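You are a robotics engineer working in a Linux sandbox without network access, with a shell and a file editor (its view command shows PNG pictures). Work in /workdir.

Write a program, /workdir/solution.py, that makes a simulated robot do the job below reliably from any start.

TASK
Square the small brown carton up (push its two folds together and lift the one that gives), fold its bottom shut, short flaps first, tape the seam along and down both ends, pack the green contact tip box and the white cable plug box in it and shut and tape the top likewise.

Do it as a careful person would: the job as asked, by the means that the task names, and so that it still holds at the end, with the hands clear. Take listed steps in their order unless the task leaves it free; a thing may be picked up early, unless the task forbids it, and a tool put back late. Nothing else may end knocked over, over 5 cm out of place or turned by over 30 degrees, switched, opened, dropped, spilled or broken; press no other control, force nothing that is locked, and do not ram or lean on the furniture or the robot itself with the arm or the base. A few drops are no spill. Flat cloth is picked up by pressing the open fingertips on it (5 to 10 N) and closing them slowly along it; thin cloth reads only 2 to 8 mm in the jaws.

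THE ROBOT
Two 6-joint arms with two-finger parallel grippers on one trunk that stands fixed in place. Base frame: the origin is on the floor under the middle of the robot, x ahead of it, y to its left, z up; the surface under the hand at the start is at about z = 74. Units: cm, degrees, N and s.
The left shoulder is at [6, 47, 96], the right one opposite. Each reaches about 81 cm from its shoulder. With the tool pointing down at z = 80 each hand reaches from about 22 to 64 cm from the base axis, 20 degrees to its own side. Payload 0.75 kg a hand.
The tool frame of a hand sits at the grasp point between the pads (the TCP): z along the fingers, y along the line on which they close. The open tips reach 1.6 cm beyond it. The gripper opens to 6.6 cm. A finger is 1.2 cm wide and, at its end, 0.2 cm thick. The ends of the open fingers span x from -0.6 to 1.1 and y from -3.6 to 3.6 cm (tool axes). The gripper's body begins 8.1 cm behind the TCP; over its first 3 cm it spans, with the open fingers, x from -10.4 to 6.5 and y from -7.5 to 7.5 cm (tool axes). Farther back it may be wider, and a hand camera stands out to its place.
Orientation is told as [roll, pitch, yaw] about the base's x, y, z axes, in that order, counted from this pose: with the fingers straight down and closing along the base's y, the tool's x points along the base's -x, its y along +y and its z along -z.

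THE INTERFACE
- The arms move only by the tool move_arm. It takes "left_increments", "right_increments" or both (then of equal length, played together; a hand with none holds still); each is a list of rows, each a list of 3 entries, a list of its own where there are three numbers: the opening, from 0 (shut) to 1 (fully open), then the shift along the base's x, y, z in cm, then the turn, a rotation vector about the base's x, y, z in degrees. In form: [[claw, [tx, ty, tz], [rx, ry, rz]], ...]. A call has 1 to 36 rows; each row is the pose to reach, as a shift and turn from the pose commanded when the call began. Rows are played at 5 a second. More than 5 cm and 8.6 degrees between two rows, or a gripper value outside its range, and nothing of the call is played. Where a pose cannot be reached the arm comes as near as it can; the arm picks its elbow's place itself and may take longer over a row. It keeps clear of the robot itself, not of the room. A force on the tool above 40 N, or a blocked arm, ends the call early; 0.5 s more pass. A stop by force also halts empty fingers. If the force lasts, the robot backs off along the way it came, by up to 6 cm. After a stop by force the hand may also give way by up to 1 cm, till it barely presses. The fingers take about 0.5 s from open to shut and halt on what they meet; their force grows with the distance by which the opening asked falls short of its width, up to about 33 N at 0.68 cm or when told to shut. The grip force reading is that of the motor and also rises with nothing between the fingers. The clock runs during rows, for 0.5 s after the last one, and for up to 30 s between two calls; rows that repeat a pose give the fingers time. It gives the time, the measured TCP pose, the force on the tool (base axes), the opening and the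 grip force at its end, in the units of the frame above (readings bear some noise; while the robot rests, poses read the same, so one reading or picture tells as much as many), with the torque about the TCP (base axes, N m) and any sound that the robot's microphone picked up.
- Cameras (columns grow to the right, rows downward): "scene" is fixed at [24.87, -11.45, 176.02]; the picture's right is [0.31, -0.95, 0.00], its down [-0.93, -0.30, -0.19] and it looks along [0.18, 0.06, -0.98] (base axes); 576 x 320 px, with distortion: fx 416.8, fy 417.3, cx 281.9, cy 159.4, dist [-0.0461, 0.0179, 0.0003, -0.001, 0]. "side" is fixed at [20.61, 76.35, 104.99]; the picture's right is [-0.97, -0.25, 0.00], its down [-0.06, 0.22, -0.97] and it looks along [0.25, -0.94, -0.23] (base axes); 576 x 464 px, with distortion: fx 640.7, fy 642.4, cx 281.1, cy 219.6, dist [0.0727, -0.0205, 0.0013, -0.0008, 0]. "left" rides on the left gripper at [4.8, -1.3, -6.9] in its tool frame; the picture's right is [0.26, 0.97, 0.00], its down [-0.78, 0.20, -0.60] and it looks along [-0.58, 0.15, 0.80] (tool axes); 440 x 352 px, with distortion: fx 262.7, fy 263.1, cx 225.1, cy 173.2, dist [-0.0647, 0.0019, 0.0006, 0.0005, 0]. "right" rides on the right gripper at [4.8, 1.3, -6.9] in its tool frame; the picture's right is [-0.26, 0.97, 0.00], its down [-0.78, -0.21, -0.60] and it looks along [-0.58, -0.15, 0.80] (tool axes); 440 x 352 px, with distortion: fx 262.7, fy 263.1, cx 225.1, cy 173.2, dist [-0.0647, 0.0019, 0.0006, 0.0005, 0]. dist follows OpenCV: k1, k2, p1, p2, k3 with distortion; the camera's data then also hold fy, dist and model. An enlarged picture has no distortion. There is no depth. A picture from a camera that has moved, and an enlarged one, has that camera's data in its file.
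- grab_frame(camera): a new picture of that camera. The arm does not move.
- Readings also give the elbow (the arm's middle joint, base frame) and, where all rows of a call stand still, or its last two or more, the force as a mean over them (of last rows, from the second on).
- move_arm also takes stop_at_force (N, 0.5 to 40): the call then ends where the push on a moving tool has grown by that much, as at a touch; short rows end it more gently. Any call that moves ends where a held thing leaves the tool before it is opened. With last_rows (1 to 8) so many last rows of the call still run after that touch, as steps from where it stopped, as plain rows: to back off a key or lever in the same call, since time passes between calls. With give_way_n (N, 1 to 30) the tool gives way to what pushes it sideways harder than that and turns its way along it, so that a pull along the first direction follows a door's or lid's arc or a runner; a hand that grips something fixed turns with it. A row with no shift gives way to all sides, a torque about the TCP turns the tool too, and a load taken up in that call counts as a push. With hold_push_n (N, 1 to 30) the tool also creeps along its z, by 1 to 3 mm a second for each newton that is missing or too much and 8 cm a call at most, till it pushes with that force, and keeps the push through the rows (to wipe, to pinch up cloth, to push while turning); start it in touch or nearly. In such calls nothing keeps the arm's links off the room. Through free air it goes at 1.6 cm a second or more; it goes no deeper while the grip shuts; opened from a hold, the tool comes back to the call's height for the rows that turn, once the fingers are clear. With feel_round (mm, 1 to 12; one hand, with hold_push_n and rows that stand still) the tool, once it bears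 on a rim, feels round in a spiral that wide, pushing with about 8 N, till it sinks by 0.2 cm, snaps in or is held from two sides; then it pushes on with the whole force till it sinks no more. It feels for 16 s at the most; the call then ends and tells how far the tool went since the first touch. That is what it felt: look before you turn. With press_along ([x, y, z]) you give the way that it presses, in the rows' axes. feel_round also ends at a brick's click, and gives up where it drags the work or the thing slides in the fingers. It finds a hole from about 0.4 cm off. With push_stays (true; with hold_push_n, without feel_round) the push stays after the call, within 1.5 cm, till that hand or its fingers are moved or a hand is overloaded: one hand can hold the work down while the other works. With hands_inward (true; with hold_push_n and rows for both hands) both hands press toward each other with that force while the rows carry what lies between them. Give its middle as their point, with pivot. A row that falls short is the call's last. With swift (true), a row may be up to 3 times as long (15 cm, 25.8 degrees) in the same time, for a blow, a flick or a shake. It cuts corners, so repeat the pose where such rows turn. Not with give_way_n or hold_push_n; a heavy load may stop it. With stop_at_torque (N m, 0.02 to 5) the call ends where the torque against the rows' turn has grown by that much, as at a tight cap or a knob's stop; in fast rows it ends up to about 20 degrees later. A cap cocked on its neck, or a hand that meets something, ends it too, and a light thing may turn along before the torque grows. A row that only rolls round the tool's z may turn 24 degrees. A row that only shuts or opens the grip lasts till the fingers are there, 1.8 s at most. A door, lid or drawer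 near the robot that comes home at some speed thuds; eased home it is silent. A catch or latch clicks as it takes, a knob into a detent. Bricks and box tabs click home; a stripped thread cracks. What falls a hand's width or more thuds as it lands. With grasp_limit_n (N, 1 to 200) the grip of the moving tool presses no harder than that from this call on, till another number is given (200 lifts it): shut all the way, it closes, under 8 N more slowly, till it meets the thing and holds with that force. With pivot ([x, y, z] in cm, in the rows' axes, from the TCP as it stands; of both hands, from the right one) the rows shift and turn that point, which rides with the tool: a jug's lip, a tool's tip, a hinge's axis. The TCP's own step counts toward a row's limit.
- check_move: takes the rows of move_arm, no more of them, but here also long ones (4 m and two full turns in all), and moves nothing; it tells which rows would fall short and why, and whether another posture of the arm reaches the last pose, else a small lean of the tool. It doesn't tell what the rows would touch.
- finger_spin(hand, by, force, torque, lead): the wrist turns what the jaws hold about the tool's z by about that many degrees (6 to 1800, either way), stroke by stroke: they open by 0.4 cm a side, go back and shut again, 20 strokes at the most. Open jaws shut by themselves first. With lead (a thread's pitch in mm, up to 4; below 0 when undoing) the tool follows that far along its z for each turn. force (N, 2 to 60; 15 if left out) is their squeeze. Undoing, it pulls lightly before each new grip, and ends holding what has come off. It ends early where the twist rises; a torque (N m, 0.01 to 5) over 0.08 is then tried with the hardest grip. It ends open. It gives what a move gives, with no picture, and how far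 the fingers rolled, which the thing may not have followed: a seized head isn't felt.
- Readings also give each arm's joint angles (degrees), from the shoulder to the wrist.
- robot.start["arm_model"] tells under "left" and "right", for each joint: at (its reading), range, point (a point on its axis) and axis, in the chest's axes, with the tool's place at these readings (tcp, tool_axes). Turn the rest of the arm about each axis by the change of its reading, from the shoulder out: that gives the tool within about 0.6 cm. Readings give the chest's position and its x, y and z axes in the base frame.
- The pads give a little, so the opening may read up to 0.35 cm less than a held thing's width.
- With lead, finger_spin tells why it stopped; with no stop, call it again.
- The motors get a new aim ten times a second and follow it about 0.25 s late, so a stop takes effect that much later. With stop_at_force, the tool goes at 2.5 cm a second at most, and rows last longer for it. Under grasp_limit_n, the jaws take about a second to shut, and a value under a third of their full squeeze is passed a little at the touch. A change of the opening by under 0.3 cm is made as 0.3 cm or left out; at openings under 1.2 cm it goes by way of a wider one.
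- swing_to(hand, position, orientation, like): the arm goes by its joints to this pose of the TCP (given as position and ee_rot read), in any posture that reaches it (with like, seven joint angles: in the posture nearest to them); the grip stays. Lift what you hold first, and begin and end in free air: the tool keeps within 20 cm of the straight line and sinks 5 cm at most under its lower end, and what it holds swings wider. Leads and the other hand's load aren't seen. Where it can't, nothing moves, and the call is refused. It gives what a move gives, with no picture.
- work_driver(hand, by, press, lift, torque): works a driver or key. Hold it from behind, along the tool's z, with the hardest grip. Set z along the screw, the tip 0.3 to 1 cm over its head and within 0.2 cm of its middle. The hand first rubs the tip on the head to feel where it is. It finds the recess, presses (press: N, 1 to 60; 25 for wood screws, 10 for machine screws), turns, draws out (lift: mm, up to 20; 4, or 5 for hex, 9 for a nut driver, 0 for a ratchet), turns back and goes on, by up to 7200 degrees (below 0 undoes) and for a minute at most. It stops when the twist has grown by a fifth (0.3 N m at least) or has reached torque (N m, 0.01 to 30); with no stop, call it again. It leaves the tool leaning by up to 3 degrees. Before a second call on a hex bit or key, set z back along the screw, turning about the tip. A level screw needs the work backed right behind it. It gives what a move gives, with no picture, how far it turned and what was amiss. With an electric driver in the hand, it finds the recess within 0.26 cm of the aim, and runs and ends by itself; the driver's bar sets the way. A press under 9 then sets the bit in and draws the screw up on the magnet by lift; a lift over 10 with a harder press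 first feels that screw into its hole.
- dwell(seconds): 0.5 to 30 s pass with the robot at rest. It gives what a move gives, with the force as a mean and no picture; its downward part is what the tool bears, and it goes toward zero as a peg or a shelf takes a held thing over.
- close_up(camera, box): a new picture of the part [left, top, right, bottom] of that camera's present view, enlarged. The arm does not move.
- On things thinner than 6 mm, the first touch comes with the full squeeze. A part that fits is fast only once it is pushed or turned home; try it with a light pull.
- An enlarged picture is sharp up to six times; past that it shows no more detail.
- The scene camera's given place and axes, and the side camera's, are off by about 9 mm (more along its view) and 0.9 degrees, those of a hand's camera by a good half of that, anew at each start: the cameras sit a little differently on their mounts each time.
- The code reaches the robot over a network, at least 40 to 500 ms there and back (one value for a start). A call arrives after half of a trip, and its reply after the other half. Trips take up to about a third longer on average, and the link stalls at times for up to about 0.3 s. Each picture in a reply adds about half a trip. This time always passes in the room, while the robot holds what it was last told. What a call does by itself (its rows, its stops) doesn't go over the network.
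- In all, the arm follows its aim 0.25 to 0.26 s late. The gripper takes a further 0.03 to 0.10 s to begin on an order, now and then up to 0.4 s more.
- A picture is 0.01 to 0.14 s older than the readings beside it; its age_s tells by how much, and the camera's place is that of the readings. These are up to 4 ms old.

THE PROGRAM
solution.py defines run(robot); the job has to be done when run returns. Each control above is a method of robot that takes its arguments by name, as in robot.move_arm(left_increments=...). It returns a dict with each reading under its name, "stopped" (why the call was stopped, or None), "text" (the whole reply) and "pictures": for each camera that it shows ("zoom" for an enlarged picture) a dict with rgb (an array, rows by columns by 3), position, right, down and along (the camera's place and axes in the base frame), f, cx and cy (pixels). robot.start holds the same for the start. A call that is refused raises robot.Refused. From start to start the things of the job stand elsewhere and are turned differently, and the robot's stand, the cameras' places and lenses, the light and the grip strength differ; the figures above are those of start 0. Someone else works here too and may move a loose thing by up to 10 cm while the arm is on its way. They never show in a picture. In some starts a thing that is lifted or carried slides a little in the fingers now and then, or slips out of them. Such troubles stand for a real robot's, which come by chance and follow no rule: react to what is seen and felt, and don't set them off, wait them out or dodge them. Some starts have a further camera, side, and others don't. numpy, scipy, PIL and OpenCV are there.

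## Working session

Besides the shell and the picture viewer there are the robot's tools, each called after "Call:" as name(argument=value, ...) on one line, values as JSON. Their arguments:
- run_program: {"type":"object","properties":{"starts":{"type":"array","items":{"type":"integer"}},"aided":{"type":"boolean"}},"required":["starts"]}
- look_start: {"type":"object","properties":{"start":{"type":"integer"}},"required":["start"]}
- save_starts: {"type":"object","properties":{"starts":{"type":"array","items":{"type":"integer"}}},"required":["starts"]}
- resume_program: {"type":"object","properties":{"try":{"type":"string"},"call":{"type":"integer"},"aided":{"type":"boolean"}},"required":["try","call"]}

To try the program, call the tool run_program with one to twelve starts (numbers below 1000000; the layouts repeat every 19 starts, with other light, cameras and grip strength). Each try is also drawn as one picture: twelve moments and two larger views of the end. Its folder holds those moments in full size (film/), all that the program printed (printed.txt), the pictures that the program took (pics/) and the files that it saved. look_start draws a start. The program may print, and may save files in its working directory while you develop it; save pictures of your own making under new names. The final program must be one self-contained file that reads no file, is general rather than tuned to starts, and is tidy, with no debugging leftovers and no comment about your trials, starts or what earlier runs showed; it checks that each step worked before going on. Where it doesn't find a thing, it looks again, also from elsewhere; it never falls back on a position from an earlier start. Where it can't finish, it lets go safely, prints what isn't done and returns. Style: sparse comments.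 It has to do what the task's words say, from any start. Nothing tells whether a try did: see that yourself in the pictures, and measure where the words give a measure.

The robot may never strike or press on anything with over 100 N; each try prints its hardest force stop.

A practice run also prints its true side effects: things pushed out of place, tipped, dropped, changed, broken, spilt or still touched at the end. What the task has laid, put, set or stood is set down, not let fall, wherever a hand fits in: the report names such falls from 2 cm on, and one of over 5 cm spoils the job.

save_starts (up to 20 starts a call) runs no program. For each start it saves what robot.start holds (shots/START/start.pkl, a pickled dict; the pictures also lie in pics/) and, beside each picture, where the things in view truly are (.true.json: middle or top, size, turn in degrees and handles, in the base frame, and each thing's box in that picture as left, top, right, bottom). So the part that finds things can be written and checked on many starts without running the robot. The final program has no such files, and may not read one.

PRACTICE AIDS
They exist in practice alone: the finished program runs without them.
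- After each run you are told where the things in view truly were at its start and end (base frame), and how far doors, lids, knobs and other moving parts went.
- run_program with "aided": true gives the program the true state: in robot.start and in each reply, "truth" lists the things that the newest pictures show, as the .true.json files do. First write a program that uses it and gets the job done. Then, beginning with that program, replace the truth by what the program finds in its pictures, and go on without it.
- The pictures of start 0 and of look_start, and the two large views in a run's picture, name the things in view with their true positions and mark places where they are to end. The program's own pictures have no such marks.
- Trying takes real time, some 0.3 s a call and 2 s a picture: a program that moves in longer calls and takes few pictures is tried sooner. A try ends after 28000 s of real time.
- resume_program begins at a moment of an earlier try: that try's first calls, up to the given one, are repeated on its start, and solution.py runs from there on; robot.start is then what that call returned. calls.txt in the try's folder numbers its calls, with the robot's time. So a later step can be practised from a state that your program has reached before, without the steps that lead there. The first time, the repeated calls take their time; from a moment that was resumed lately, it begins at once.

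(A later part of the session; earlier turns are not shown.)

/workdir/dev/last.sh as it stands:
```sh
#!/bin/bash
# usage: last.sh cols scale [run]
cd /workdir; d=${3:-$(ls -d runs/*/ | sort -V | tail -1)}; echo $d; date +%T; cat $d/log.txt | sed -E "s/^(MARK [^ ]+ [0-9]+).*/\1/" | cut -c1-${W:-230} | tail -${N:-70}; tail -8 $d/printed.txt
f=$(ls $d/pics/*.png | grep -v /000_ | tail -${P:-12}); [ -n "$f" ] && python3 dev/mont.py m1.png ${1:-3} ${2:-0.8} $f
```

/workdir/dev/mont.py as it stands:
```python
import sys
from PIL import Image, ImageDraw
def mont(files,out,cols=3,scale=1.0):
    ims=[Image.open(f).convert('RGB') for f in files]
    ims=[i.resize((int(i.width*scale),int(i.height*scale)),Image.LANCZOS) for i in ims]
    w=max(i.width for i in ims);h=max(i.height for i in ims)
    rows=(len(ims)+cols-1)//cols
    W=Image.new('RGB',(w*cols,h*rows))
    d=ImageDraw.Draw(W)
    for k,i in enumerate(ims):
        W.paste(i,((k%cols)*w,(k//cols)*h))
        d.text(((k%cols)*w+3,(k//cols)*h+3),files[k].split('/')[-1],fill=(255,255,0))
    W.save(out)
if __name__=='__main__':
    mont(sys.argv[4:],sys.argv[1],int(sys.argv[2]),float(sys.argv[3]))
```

```bash
cd /workdir; W=300 P=12 dev/last.sh 4 0.7
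```

```text
runs/037_start0/
00:08:54
(12, 1.4, -56, 0, -4) e[ 0.07  0.02 -0.61] roller [11.44  0.1   1.55] pitch 59 tilt 1.1 yaw 0.9 N [ 0.26 -0.77  8.32] w 2.2
(14.2, 0.5, -56, 0, 0) e[ 0.09  0.01 -0.14] roller [14.33 -0.02  0.3 ] pitch 56 tilt 0.2 yaw 0.4 N [ 0.52 -0.95  1.5 ] w 2.17
(14.2, -1.5, -56, 0, 0) e[ 0.03 -0.03  0.25] roller [14.11 -0.2  -1.13] pitch 56 tilt -0.7 yaw 0.0 N [-2.78  3.   -0.79] w 2.17
  >> ['heard: rip']
(13.5, -1.5, -56, -4.5, 0) e[-2.   -1.47 -1.58] roller [13.43 -0.16 -4.73] pitch 48 tilt 0.6 yaw -5.8 N [ 7.11 -0.72 -1.48] w 2.35
  >> ['heard: snap']
(13.5, -3.5, -56, -4.5, 0) e[-2.56 -1.6  -0.65] roller [13.51  0.24 -6.05] pitch 46 tilt 0.7 yaw -8.6 N [ 2.89 -1.34 -1.02] w 2.44
(13.5, -5.5, -56, -4.5, 0) e[-2.54 -1.56 -0.39] roller [13.44  0.46 -7.73] pitch 46 tilt 0.8 yaw -9.9 N [-0.53  1.56  0.76] w 2.44
MARK down 221
(13.6, -5, -48, 0, 0) e[ 0.23  0.04 -1.66] roller [16.47  1.82 -7.9 ] pitch 38 tilt 2.9 yaw -7.1 N [ 1.83 -1.6  -1.77] w 2.44
(13.8, -5, -40, 0, 0) e[ 0.05 -0.17 -1.55] roller [16.2   0.95 -7.25] pitch 31 tilt 2.6 yaw -3.2 N [ 2.36 -1.27 -1.32] w 2.41
(14.5, -5, -32, 0, 0) e[ 0.12 -0.09 -1.51] roller [16.57  0.48 -6.72] pitch 25 tilt 1.5 yaw -1.3 N [ 2.29 -1.69 -1.49] w 2.35
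(15, -5, -24, 0, 0) e[-0.03 -0.18 -1.34] roller [16.34 -0.34 -6.11] pitch 18 tilt -0.5 yaw 0.4 N [ 2.07 -2.41 -0.48] w 2.32
(16, -5, -16, 0, 0) e[ 0.12 -0.17 -1.19] roller [17.   -0.36 -5.64] pitch 12 tilt -0.8 yaw 1.3 N [ 3.23 -2.03 -1.35] w 2.29
(17, -5, -8, 0, 0) e[ 0.25 -0.09 -0.86] roller [18.13 -0.39 -5.  ] pitch 3 tilt -1.1 yaw 1.4 N [ 1.85 -1.07 -0.24] w 2.29
(19, -5, 0, 0, 0) e[ 0.23 -0.03 -0.61] roller [19.49 -0.31 -4.53] pitch -3 tilt -1.1 yaw 1.2 N [ 1.32 -1.05 -0.07] w 2.23
(22, -5, 0, 0, 0) e[ 0.04  0.09 -0.02] roller [21.68 -1.09 -4.13] pitch -1 tilt -3.8 yaw 1.4 N [-0.78  1.5   0.08] w 2.2
```

View /workdir/m1.png

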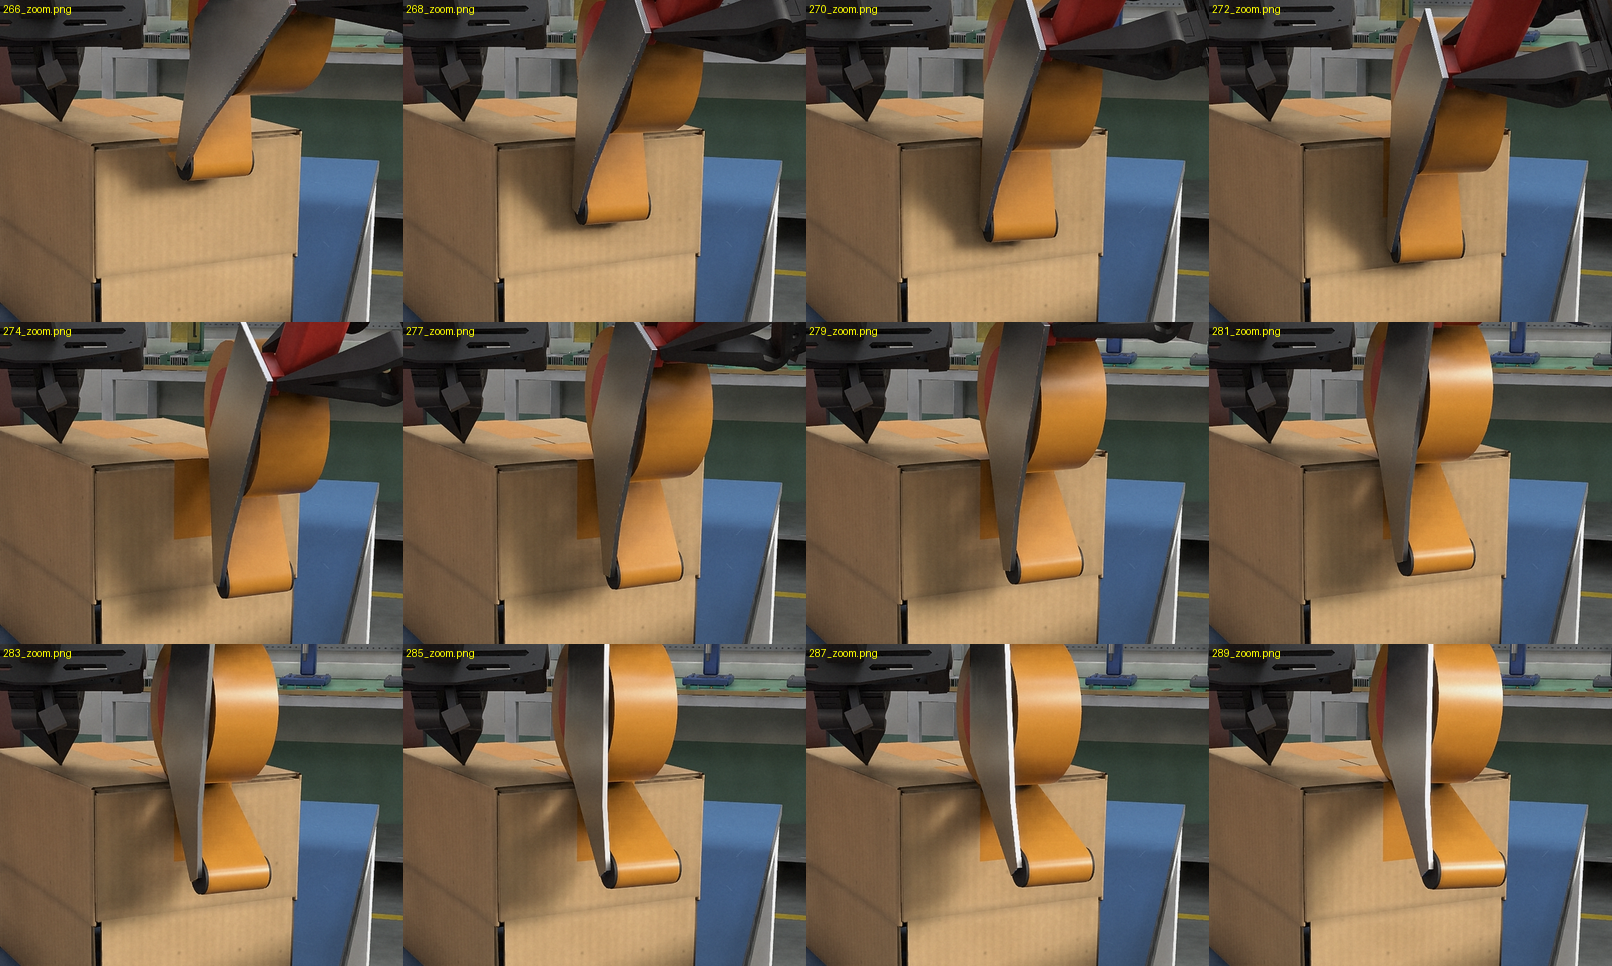

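```bash
cd /workdir; ls; wc -l dev/*
```

```text
dev
m1.png
m2.png
pics
runs
shots
solution.py
start0
    8 dev/k.py
    4 dev/last.sh
  139 dev/lib0.py
  143 dev/lib1.py
   15 dev/mk.sh
   15 dev/mont.py
   31 dev/off.py
  355 total
```

```bash
cd /workdir; cat dev/lib0.py dev/lib1.py; cat dev/mk.sh dev/last.sh dev/k.py
```

```text
import numpy as np, cv2, time, pickle, json
from scipy.spatial.transform import Rotation as Rot, Slerp
np.set_printoptions(precision=2, suppress=True, linewidth=200)
R0 = np.diag([-1.0, 1.0, -1.0])
X, Y, Z = np.eye(3)
def V(*a): return np.array(a, float)
def unit(v): v = np.asarray(v, float); return v / np.linalg.norm(v)
def rot(axis, deg): return Rot.from_rotvec(unit(axis) * np.radians(deg)).as_matrix()
def rvec(R): return np.degrees(Rot.from_matrix(R).as_rotvec())
def from_rpy(a): return Rot.from_euler('xyz', a, degrees=True).as_matrix() @ R0
def to_rpy(R): return Rot.from_matrix(R @ R0.T).as_euler('xyz', degrees=True)
def frame(z, x=None, y=None):
    z = unit(z)
    if x is not None:
        x = unit(np.asarray(x, float) - z * np.dot(x, z)); y = np.cross(z, x)
    else:
        y = unit(np.asarray(y, float) - z * np.dot(y, z)); x = np.cross(y, z)
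    return np.column_stack([x, y, z])
def hd(deg): return V(np.cos(np.radians(deg)), np.sin(np.radians(deg)), 0)
def aim(az, lean, roll=0):
    "fingers lean from straight down toward azimuth az; camera on the upper/outer side at roll 0"
    return rot(Z, az) @ rot(Y, -lean) @ R0 @ rot(Z, roll)
HANDS = ('left', 'right')
NOCMD=False
import builtins
_log=[]
def print(*a):
    open('log.txt','a').write(' '.join(str(x) for x in a)+'\n')
class Bot:
    showq=False
    def __init__(s, robot):
        cmd=CMD
        s.cams={c:dict({k:(np.array(v) if isinstance(v,list) else v) for k,v in p.items()},rgb=np.zeros((320 if c=='scene' else 464,576,3))) for c,p in CAMS.items()} if CAMS else robot.start['pictures']
        s.robot = robot; s.r = robot.start
        s.cmd = {h: [s.pos(h), s.ori(h), min(1, s.r[h + '_grip_width'] / 6.61)] for h in HANDS}
        if cmd and not NOCMD: s.cmd = {h: [np.array(c[0]), np.array(c[1]), c[2]] for h, c in cmd.items()}
        s.n = N0
    def pos(s, h): return np.array(s.r[h + '_position'], float)
    def ori(s, h): return from_rpy(s.r[h + '_ee_rot'])
    def force(s, h): return np.array(s.r[h + '_ft_force'], float)
    def show(s, tag='', hands=HANDS):
        for h in ([hands] if isinstance(hands, str) else hands):
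            c = s.cmd[h]
            print(f"{tag} t={s.r['clock']} {h[0]} p={s.pos(h)} e={s.pos(h)-c[0]} er={np.round(rvec(s.ori(h)@c[1].T),1)} F={s.force(h)} w={s.r[h+'_grip_width']}" + (f" q={np.round(s.r[h+'_joint angles']).astype(int)}" if s.showq else ''))
    def call(s, name, **kw):
        r = getattr(s.robot, name)(**kw); s.n += 1
        if 'left_position' in r: s.r = r
        return r
    def play(s, rows, **kw):
        n = max(len(v) for v in rows.values())
        for h in rows: rows[h] = rows[h] + [rows[h][-1]] * (n - len(rows[h]))
        for h, v in rows.items():
            q = joints(s.r, h); bad = None
            for k, (p, R, g) in enumerate(v):
                q2 = ik(h, p, R, q)
                if q2 is None: bad = (k, 'reach'); break
                if (q2 < LIM[:, 0]).any() or (q2 > LIM[:, 1]).any(): bad = (k, 'limit', np.round(q2)); break
                if np.abs(q2 - q).max() > 25: bad = (k, 'jump', np.round(q), np.round(q2))
                q = q2
            if bad: print('  IK?', h, bad)
        for i in range(0, n, 36):
            a = {}
            for h, v in rows.items():
                p0, R_, _ = s.cmd[h]
                a[h + '_increments'] = [[float(g), [float(x) for x in p - p0], [float(x) for x in rvec(R @ R_.T)]] for p, R, g in v[i:i + 36]]
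            r = s.call('move_arm', **a, **kw)
            for h, v in rows.items(): s.cmd[h] = list(v[i:i + 36][-1])
            extra = [l for l in r['text'].split('\n') if not l.startswith(('clock', 'left_', 'right_', 'chest', 'left joints', 'right joints', 'stops so far'))]
            if extra and not r['stopped']: print('  >>', extra)
            if r['stopped']:
                print('  stopped:', r['stopped'])
                for h in rows: s.cmd[h][0], s.cmd[h][1] = s.pos(h), s.ori(h)
                return False
        return True
    def go(s, left=None, right=None, v=2.5, w=7.0, n=None, **kw):
        "left/right: list of (p,R,g) waypoints (None keeps)"
        ways = {h: (t if isinstance(t, list) else [t]) for h, t in (('left', left), ('right', right)) if t is not None}
        cur = {h: list(s.cmd[h]) for h in ways}; rows = {h: [] for h in ways}
        for k in range(max(len(t) for t in ways.values())):
            nx = {}
            for h, t in ways.items():
                t = t[min(k, len(t) - 1)]; t = list(t) + [None] * (3 - len(t))
                nx[h] = [c if a is None else (np.asarray(a, float) if j < 2 else a) for j, (a, c) in enumerate(zip(t, cur[h]))]
            m = n or max(1, *[int(np.ceil(max(np.linalg.norm(nx[h][0] - cur[h][0]) / v, np.linalg.norm(rvec(nx[h][1] @ cur[h][1].T)) / w) - 1e-6)) for h in ways])
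            for h in ways:
                d = Rot.from_matrix(nx[h][1] @ cur[h][1].T).as_rotvec()
                for i in range(1, m + 1):
                    rows[h].append((cur[h][0] + (nx[h][0] - cur[h][0]) * i / m, Rot.from_rotvec(d * i / m).as_matrix() @ cur[h][1], nx[h][2]))
            cur = nx
        return s.play(rows, **kw)
    def grab(s, cam):
        r = s.call('grab_frame', camera=cam); s.truth = r.get('truth'); return r['pictures'][cam]
    def zoom(s, cam, box):
        r = s.call('close_up', camera=cam, box=[int(b) for b in box]); s.truth = r.get('truth'); return r['pictures']['zoom']
    def zoom_at(s, cam, P, size):
        p = s.cams[cam]
        u = project(p, P); d = np.dot(np.asarray(P) - p['position'], p['along']); hw = size / 2 * p['f'] / d
        H, W = p['rgb'].shape[:2]; hh = hw * H / W
        return s.zoom(cam, [max(0, u[0] - hw), max(0, u[1] - hh), min(W, u[0] + hw), min(H, u[1] + hh)])
    def mark(s, tag):
        print('MARK', tag, s.n, json.dumps({h: [np.round(c[0], 4).tolist(), np.round(c[1], 6).tolist(), c[2]] for h, c in s.cmd.items()}))
def project(p, P):
    d = np.asarray(P, float) - p['position']
    x, y = d @ p['right'] / (d @ p['along']), d @ p['down'] / (d @ p['along'])
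    k = p.get('dist')
    if k is not None:
        r2 = x * x + y * y; a = 1 + k[0] * r2 + k[1] * r2 * r2
        x, y = x * a + 2 * k[2] * x * y + k[3] * (r2 + 2 * x * x), y * a + k[2] * (r2 + 2 * y * y) + 2 * k[3] * x * y
    return np.stack([p['cx'] + p['f'] * x, p['cy'] + p.get('fy', p['f']) * y], -1)
def things(b):
    t = b.truth
    if isinstance(t, dict): t = t.get('things', t)
    return {x['name'].replace('small brown carton', 'c').replace(' bottom flap','B').replace(' top flap','T').replace(' wall','W').replace('c ','').strip(): x for x in t}
def tell(b, tag='', skip=('shirt','cloth','leaflet','box','gun','rag','towel','inside')):
    T = things(b); b.T = T
    print(tag, 'T:', ' '.join(f"{n}:{x['now']}" if 'now' in x else f"{n}:{x.get('centre', x.get('top'))} yaw{x.get('yaw')} tilt{x.get('tilt')}" for n, x in sorted(T.items()) if not any(k in n for k in skip) and abs(x.get('now',1))>0.6 and n not in ('backW',)))
SIDE = {'left': -1, 'right': 1}
TOOL = rot(Y, -90) @ R0
LIM = np.array([[-175, 175], [-104, 70], [2, 178], [-175, 175], [-105, 126], [-175, 175]], float)
def shoulder(h): return V(6, -47 * SIDE[h], 96)
def fk(h, q):
    s = SIDE[h]; A = rot(Z, s * q[0]); e = shoulder(h) + A @ rot(Y, q[1]) @ V(5.955, 0, 30)
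    B = A @ rot(Y, q[1] + q[2] - 90); w = e + 30 * B[:, 0]
    R = B @ rot(X, s * q[3]) @ rot(Y, q[4]) @ rot(X, s * q[5]) @ TOOL
    return w + 20 * R[:, 2], R, e, w
def ik(h, p, R, near=None):
    s = SIDE[h]; d = p - 20 * R[:, 2] - shoulder(h); L = np.linalg.norm(d); a = np.hypot(5.955, 30)
    if L > a + 29.9: return None
    az = np.degrees(np.arctan2(d[1], d[0])); el = np.arctan2(d[2], np.hypot(d[0], d[1]))
    up = el + np.arccos((a * a + L * L - 900) / (2 * a * L)); dn = el - np.arccos((900 + L * L - a * a) / (60 * L))
    q2 = 90 - np.degrees(up) - np.degrees(np.arctan2(5.955, 30)); q3 = 90 - np.degrees(dn) - q2
    M = (rot(Z, az) @ rot(Y, q2 + q3 - 90)).T @ R @ TOOL.T
    q5 = np.degrees(np.arccos(np.clip(M[0, 0], -1, 1)))
    q4 = np.degrees(np.arctan2(M[1, 0], -M[2, 0])); q6 = np.degrees(np.arctan2(M[0, 1], M[0, 2]))
    near = np.zeros(6) if near is None else near
    c = [V(s * az, q2, q3, s * q4, q5, s * q6), V(s * az, q2, q3, s * q4 + 180, -q5, s * q6 + 180)]
    for q in c: q[[3, 5]] = (q[[3, 5]] - near[[3, 5]] + 180) % 360 - 180 + near[[3, 5]]
    return min(c, key=lambda q: np.abs(q - near)[3:].sum())
def joints(r, h): return np.delete(np.array(r[h + '_joint angles'], float), 2)
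def gun(p,s,phi,al=36,pu=-8.8):
    "tool pose for roller centre p, travel s; phi = top-surface normal angle in gun frame (-45: handle leads)"
    Rg=aim(0,al); pg=V(pu-10.35,-2.8+6.1,-0.4)
    w=np.cross(Z,s); Gm=rot(w,-phi)@np.column_stack([-Z,-s,w])
    return (p+Gm@pg,Gm@Rg,0)
GS=('B','T','W','shirt','cloth','box','leaflet','inside')
def iks(h,p,R):
    q=ik(h,p,R)
    if q is None: return []
    o=q.copy(); o[3]+=180; o[4]*=-1; o[5]+=180; o[[3,5]]=(o[[3,5]]+180)%360-180
    return [x for x in (q,o) if (x>LIM[:,0]).all() and (x<LIM[:,1]).all()]
def swing(b,h,p,R,k=0):
    q=iks(h,p,R)[k]
    r=b.call('swing_to',hand=h,position=[float(x) for x in p],orientation=[float(x) for x in to_rpy(R)],like=[float(x) for x in np.insert(q,2,0)])
    if r['stopped']: print('  swing stopped',r['stopped'])
    b.cmd[h][0],b.cmd[h][1]=np.array(p,float),R
def dense(ps,v=2.0,w=5.0):
    o=[ps[0][:2]]
    for A,B in zip(ps,ps[1:]):
        d=Rot.from_matrix(B[1]@A[1].T).as_rotvec(); m=max(1,int(np.ceil(max(np.linalg.norm(B[0]-A[0])/v,np.degrees(np.linalg.norm(d))/w))))
        o+=[(A[0]+(B[0]-A[0])*i/m,Rot.from_rotvec(d*i/m).as_matrix()@A[1]) for i in range(1,m+1)]
    return o
def branches(h,ps):
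    ps=dense(ps); out=[]
    for k,q in enumerate(iks(h,*ps[0])):
        Q=[q]
        for p,R in ps[1:]:
            q=ik(h,p,R,q)
            if q is None: break
            Q.append(q)
        else:
            Q=np.array(Q); m=min((Q-LIM[:,0]).min(),(LIM[:,1]-Q).min())
            out.append((round(m),round(np.abs(Q[:,4]).min()),k,Q))
    return sorted(out,key=lambda t:-t[0])
def clamp(c,a,ang,half=12.2,ka=30,off=V(0,0,0),g=1):
    az=np.degrees(np.arctan2(a[1],a[0])); M=rot(-a,ang); o={}
    for h,s in (('left',-1),('right',1)):
        R=M@aim(az+(180 if s>0 else 0),90-ka); o[h]=(c+M@off+s*a*half-1.6*R[:,2],R,g)
    return o
def pinch(c,a,ang,d=11.3,lean=72,g=0,half=11.9,dz=0):
    az=np.degrees(np.arctan2(a[1],a[0]))+90; M=rot(-a,ang)
    return {h:(c+M@(-hd(az)*d+Z*dz)+s*a*half,M@aim(az,lean),g) for h,s in (('left',-1),('right',1))}
def both(W): return {h:[w[h] for w in W] for h in HANDS}
def pinch(c,a,ang,r=6.3,lean=72,g=0,sp=20,dz=0,roll=0,back=0):
    az=np.degrees(np.arctan2(a[1],a[0]))+90; M=rot(-a,ang); o={}
    for h,s in (('left',-1),('right',1)):
        f=az+s*sp; R=aim(f,lean,roll)
        o[h]=(c+M@(-hd(az)*5+s*a*11.9-hd(f)*r+Z*dz-R[:,2]*back),M@R,g)
    return o
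def flapgrip(c,M,psi=30,r=7.2,g=0,back=0,s=1,dy=0):
    "carton centre c, M = turn from lying pose (tube along +x, bottom at -x)"
    R=frame(V(np.cos(np.radians(psi)),s*np.sin(np.radians(psi)),0),x=-s*Y)
    return (c+M@(V(-5-r,dy,8.7)-R[:,2]*back),M@R,g)
def cstate(b):
    T=b.T; c=V(*T['inside']['top']) if 'inside' in T else None
    y=T['c']['yaw']; f=V(*T['c']['centre'])
    if c is None: c=f+8.65*hd(y+90)
    c[2]=f[2]+5.05
    return c,y
def gunpath(c,az,p0=3,p1=-52,dn=5):
    s=hd(az); E=12.3
    P=[(-E-4,-dn,p0),(-E-1.2,-dn,p0),(-E-1.2,0,p0),(-E,1.2,p0),(-E+6,1.2,-20),(-E+14,1.2,-40),(E,1.2,p1),(E+1.2,0,p1),(E+1.2,-dn,p1),(E+1.2,-dn,-20)]
    return [gun(c+s*a+Z*z,s,ph) for a,z,ph in P]
def gun(p,s,phi,al=40,pu=-8.8,roll=180):
    Rg=aim(0,al,roll); pg=V(pu-10.35,-2.8+6.1,-0.4)
    w=np.cross(Z,s); Gm=rot(w,-phi)@np.column_stack([-Z,-s,w])
    return (p+Gm@pg,Gm@Rg,0)
def sw(b,h,ps,tag=''):
    r=branches(h,ps); print(tag,h,[x[:3] for x in r]); swing(b,h,*ps[0][:2],r[0][2])
def gun(p,s,phi,al=25,pu=-8.0,roll=180,pw=-0.9):
    Rg=aim(0,al,roll); pg=V(pu-10.35,-2.8+6.1,pw)
    w=np.cross(Z,s); Gm=rot(w,-phi)@np.column_stack([-Z,-s,w])
    return (p+Gm@pg,Gm@Rg,0)
def gt(b,tag='',c=None,s=None,al=25):
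    g=[x for n,x in things(b).items() if 'gun' in n]
    o=[x for n,x in things(b).items() if 'tape' in n and 'gun' not in n]
    if o: print(tag,o)
    if not g: return
    g=g[0]; C=V(*g['centre']); H=V(*g['handles'][0]); G=b.ori('right')@aim(0,al,180).T
    d=V(9.35,1.65,0.1)
    r=np.cross(unit(G@d),unit(C-H)); G2=Rot.from_rotvec(r).as_matrix()@G
    P=H+G2@V(23.15,-3.3,0)
    if c is not None: P=np.array([s,np.cross(Z,s),Z])@(P-c)
    print(tag,'dev',np.round(G.T@np.degrees(r),1),'roller',P)
    return P
def jac(h,q):
    p,R=fk(h,q)[:2]; J=np.zeros((6,6))
    for i in range(6):
        d=np.zeros(6); d[i]=0.01; p2,R2=fk(h,q+d)[:2]
        J[:3,i]=(p2-p)/100/np.radians(0.01); J[3:,i]=rvec(R2@R.T)/0.01
    return J
def Jw(h,q):
    w=fk(h,q)[3]; J=np.zeros((3,3))
    for i in range(3):
        d=np.zeros(6); d[i]=.01; J[:,i]=(fk(h,q+d)[3]-w)/100/np.radians(.01)
    return J
def ext(b,h,q0):
    q=joints(b.r,h); J=Jw(h,q); sg=np.clip((q-q0)[:3]/0.3,-1,1)
    return b.force(h)+np.linalg.solve(J.T,V(.12,.85,.8)*sg+V(0,-.2,-.05))
def gpose(b,al=25):
    g=[x for n,x in things(b).items() if 'gun' in n][0]
    C=V(*g['centre']); H=V(*g['handles'][0]); G=b.ori('right')@aim(0,al,180).T; d=V(9.35,1.65,0.1)
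    from scipy.optimize import least_squares
    def f(x):
        M=Rot.from_rotvec(x).as_matrix()@G; e=[*((M@d-(C-H))/0.06),(np.degrees(np.arccos(M[2,2]))-g['tilt'])/0.4,*(G.T@x/V(.02,.2,.2))]
        k=np.hypot(M[0,0],M[1,0]); e.append(k*((np.degrees(np.arctan2(M[1,0],M[0,0]))-g['yaw']+180)%360-180)/0.4)
        return e
    M=Rot.from_rotvec(least_squares(f,np.zeros(3)).x).as_matrix()@G
    return H+M@V(23.15,-3.3,0),M
def gshow(b,tag,c,s,q0):
    P,M=gpose(b); F=np.column_stack([s,np.cross(Z,s),Z]); P=F.T@(P-c); M=F.T@M
    print(tag,'roller',P,'pitch %.0f tilt %.1f yaw %.1f'%(np.degrees(np.arctan2(-M[0,0],-M[2,0])),np.degrees(M[2,2]),np.degrees(-M[0,2])),'N',F.T@ext(b,'right',q0)+4*Z,'w',b.r['right_grip_width'])
    return P,M
COMP=V(1.3,.62,.33,1.25,.68,2.5); FRIC=V(.25,.95,.62,.37,.42,.37)
GT=aim(0,25,180).T
GUNW=(4.5,GT@V(8.4,.6,.2)); ROLLER=GT@V(18.35,-3.3,.9)
def qnow(b,h): return ik(h,b.pos(h),b.ori(h),joints(b.r,h))
def mv(b,v=2.5,w=7.0,load=None,push=None,at=None,n=None,kw={},**ways):
    "desired waypoints from the measured pose; push = force applied by the tool at tool point at"
    rows={}
    for h,t in ways.items():
        t=t if isinstance(t,list) else [t]
        q=qnow(b,h); cur=(b.pos(h),b.ori(h)); out=[]; g=b.cmd[h][2]
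        def bend(q):
            R=fk(h,q)[1]; W=np.zeros(6)
            if load and h=='right': W+=np.r_[Z*load[0],np.cross(R@load[1]/100,Z*load[0])]
            if push is not None: W+=np.r_[push,np.cross(R@(V(0,0,1.6) if at is None else at)/100,push)]
            return COMP*(jac(h,q).T@W)
        z=np.clip((ik(h,*b.cmd[h][:2],q)-q-bend(q))/FRIC,-1,1)
        for x in t:
            p,R=x[:2]; g=x[2] if len(x)>2 else g
            d=Rot.from_matrix(R@cur[1].T).as_rotvec(); m=n or max(2,int(np.ceil(max(np.linalg.norm(p-cur[0])/v,np.degrees(np.linalg.norm(d))/w))))
            for i in range(1,m+1):
                q2=ik(h,cur[0]+(p-cur[0])*i/m,Rot.from_rotvec(d*i/m).as_matrix()@cur[1],q)
                z=np.clip(z+(q2-q)/0.12,-1,1); q=q2
                out.append((*fk(h,q+FRIC*z+bend(q))[:2],g))
            cur=(p,R)
        o=[]; last=b.cmd[h]
        for x in out:
            for y in dense([last,x],4.5,8)[1:]: o.append((*y,x[2]))
            last=x
        rows[h]=o
    return b.play(rows,**kw)
#!/bin/bash
# mk.sh [run tag] < body
cd /workdir
{ cat dev/lib0.py; [ -f dev/lib1.py ] && cat dev/lib1.py
if [ -n "$1" ]; then python3 - $1 $2 <<'P'
import sys,glob,json
d=glob.glob(f'runs/{sys.argv[1]}*')[0]
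l=[x for x in open(d+'/log.txt') if x.startswith('MARK '+sys.argv[2]+' ')][-1].split(' ',3)
print('CMD =',l[3]); print('N0 =',l[2]); sys.stderr.write(f'resume {d} call {l[2]}\n')
st=d.split('start')[-1].split('_')[0]
cams={c:json.load(open(f'shots/{int(st)}/pics/000_{c}.json')) for c in ('scene','side')}
print('CAMS =',cams)
P
else echo "CMD=None; N0=0; CAMS=None"; fi
cat /dev/fd/3; } 3<&0 > solution.py; python3 -c "import ast;ast.parse(open('solution.py').read())"
#!/bin/bash
# usage: last.sh cols scale [run]
cd /workdir; d=${3:-$(ls -d runs/*/ | sort -V | tail -1)}; echo $d; date +%T; cat $d/log.txt | sed -E "s/^(MARK [^ ]+ [0-9]+).*/\1/" | cut -c1-${W:-230} | tail -${N:-70}; tail -8 $d/printed.txt
f=$(ls $d/pics/*.png | grep -v /000_ | tail -${P:-12}); [ -n "$f" ] && python3 dev/mont.py m1.png ${1:-3} ${2:-0.8} $f
import builtins
exec(open('/workdir/dev/lib0.py').read()); exec(open('/workdir/dev/lib1.py').read())
print=builtins.print
def I(h,p,R,tag=''): print(tag,h[0],np.round(p,1),[np.round(q).astype(int).tolist() for q in iks(h,np.array(p,float),R)])
def B(h,ps,tag=''):
    r=branches(h,ps)
    if not r: print(tag,h[0],'none')
    for m,s,k,Q in r: print(tag,h[0],'margin',m,'minq5',s,'k',k,np.round(Q[0]).astype(int),np.round(Q[-1]).astype(int))
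```

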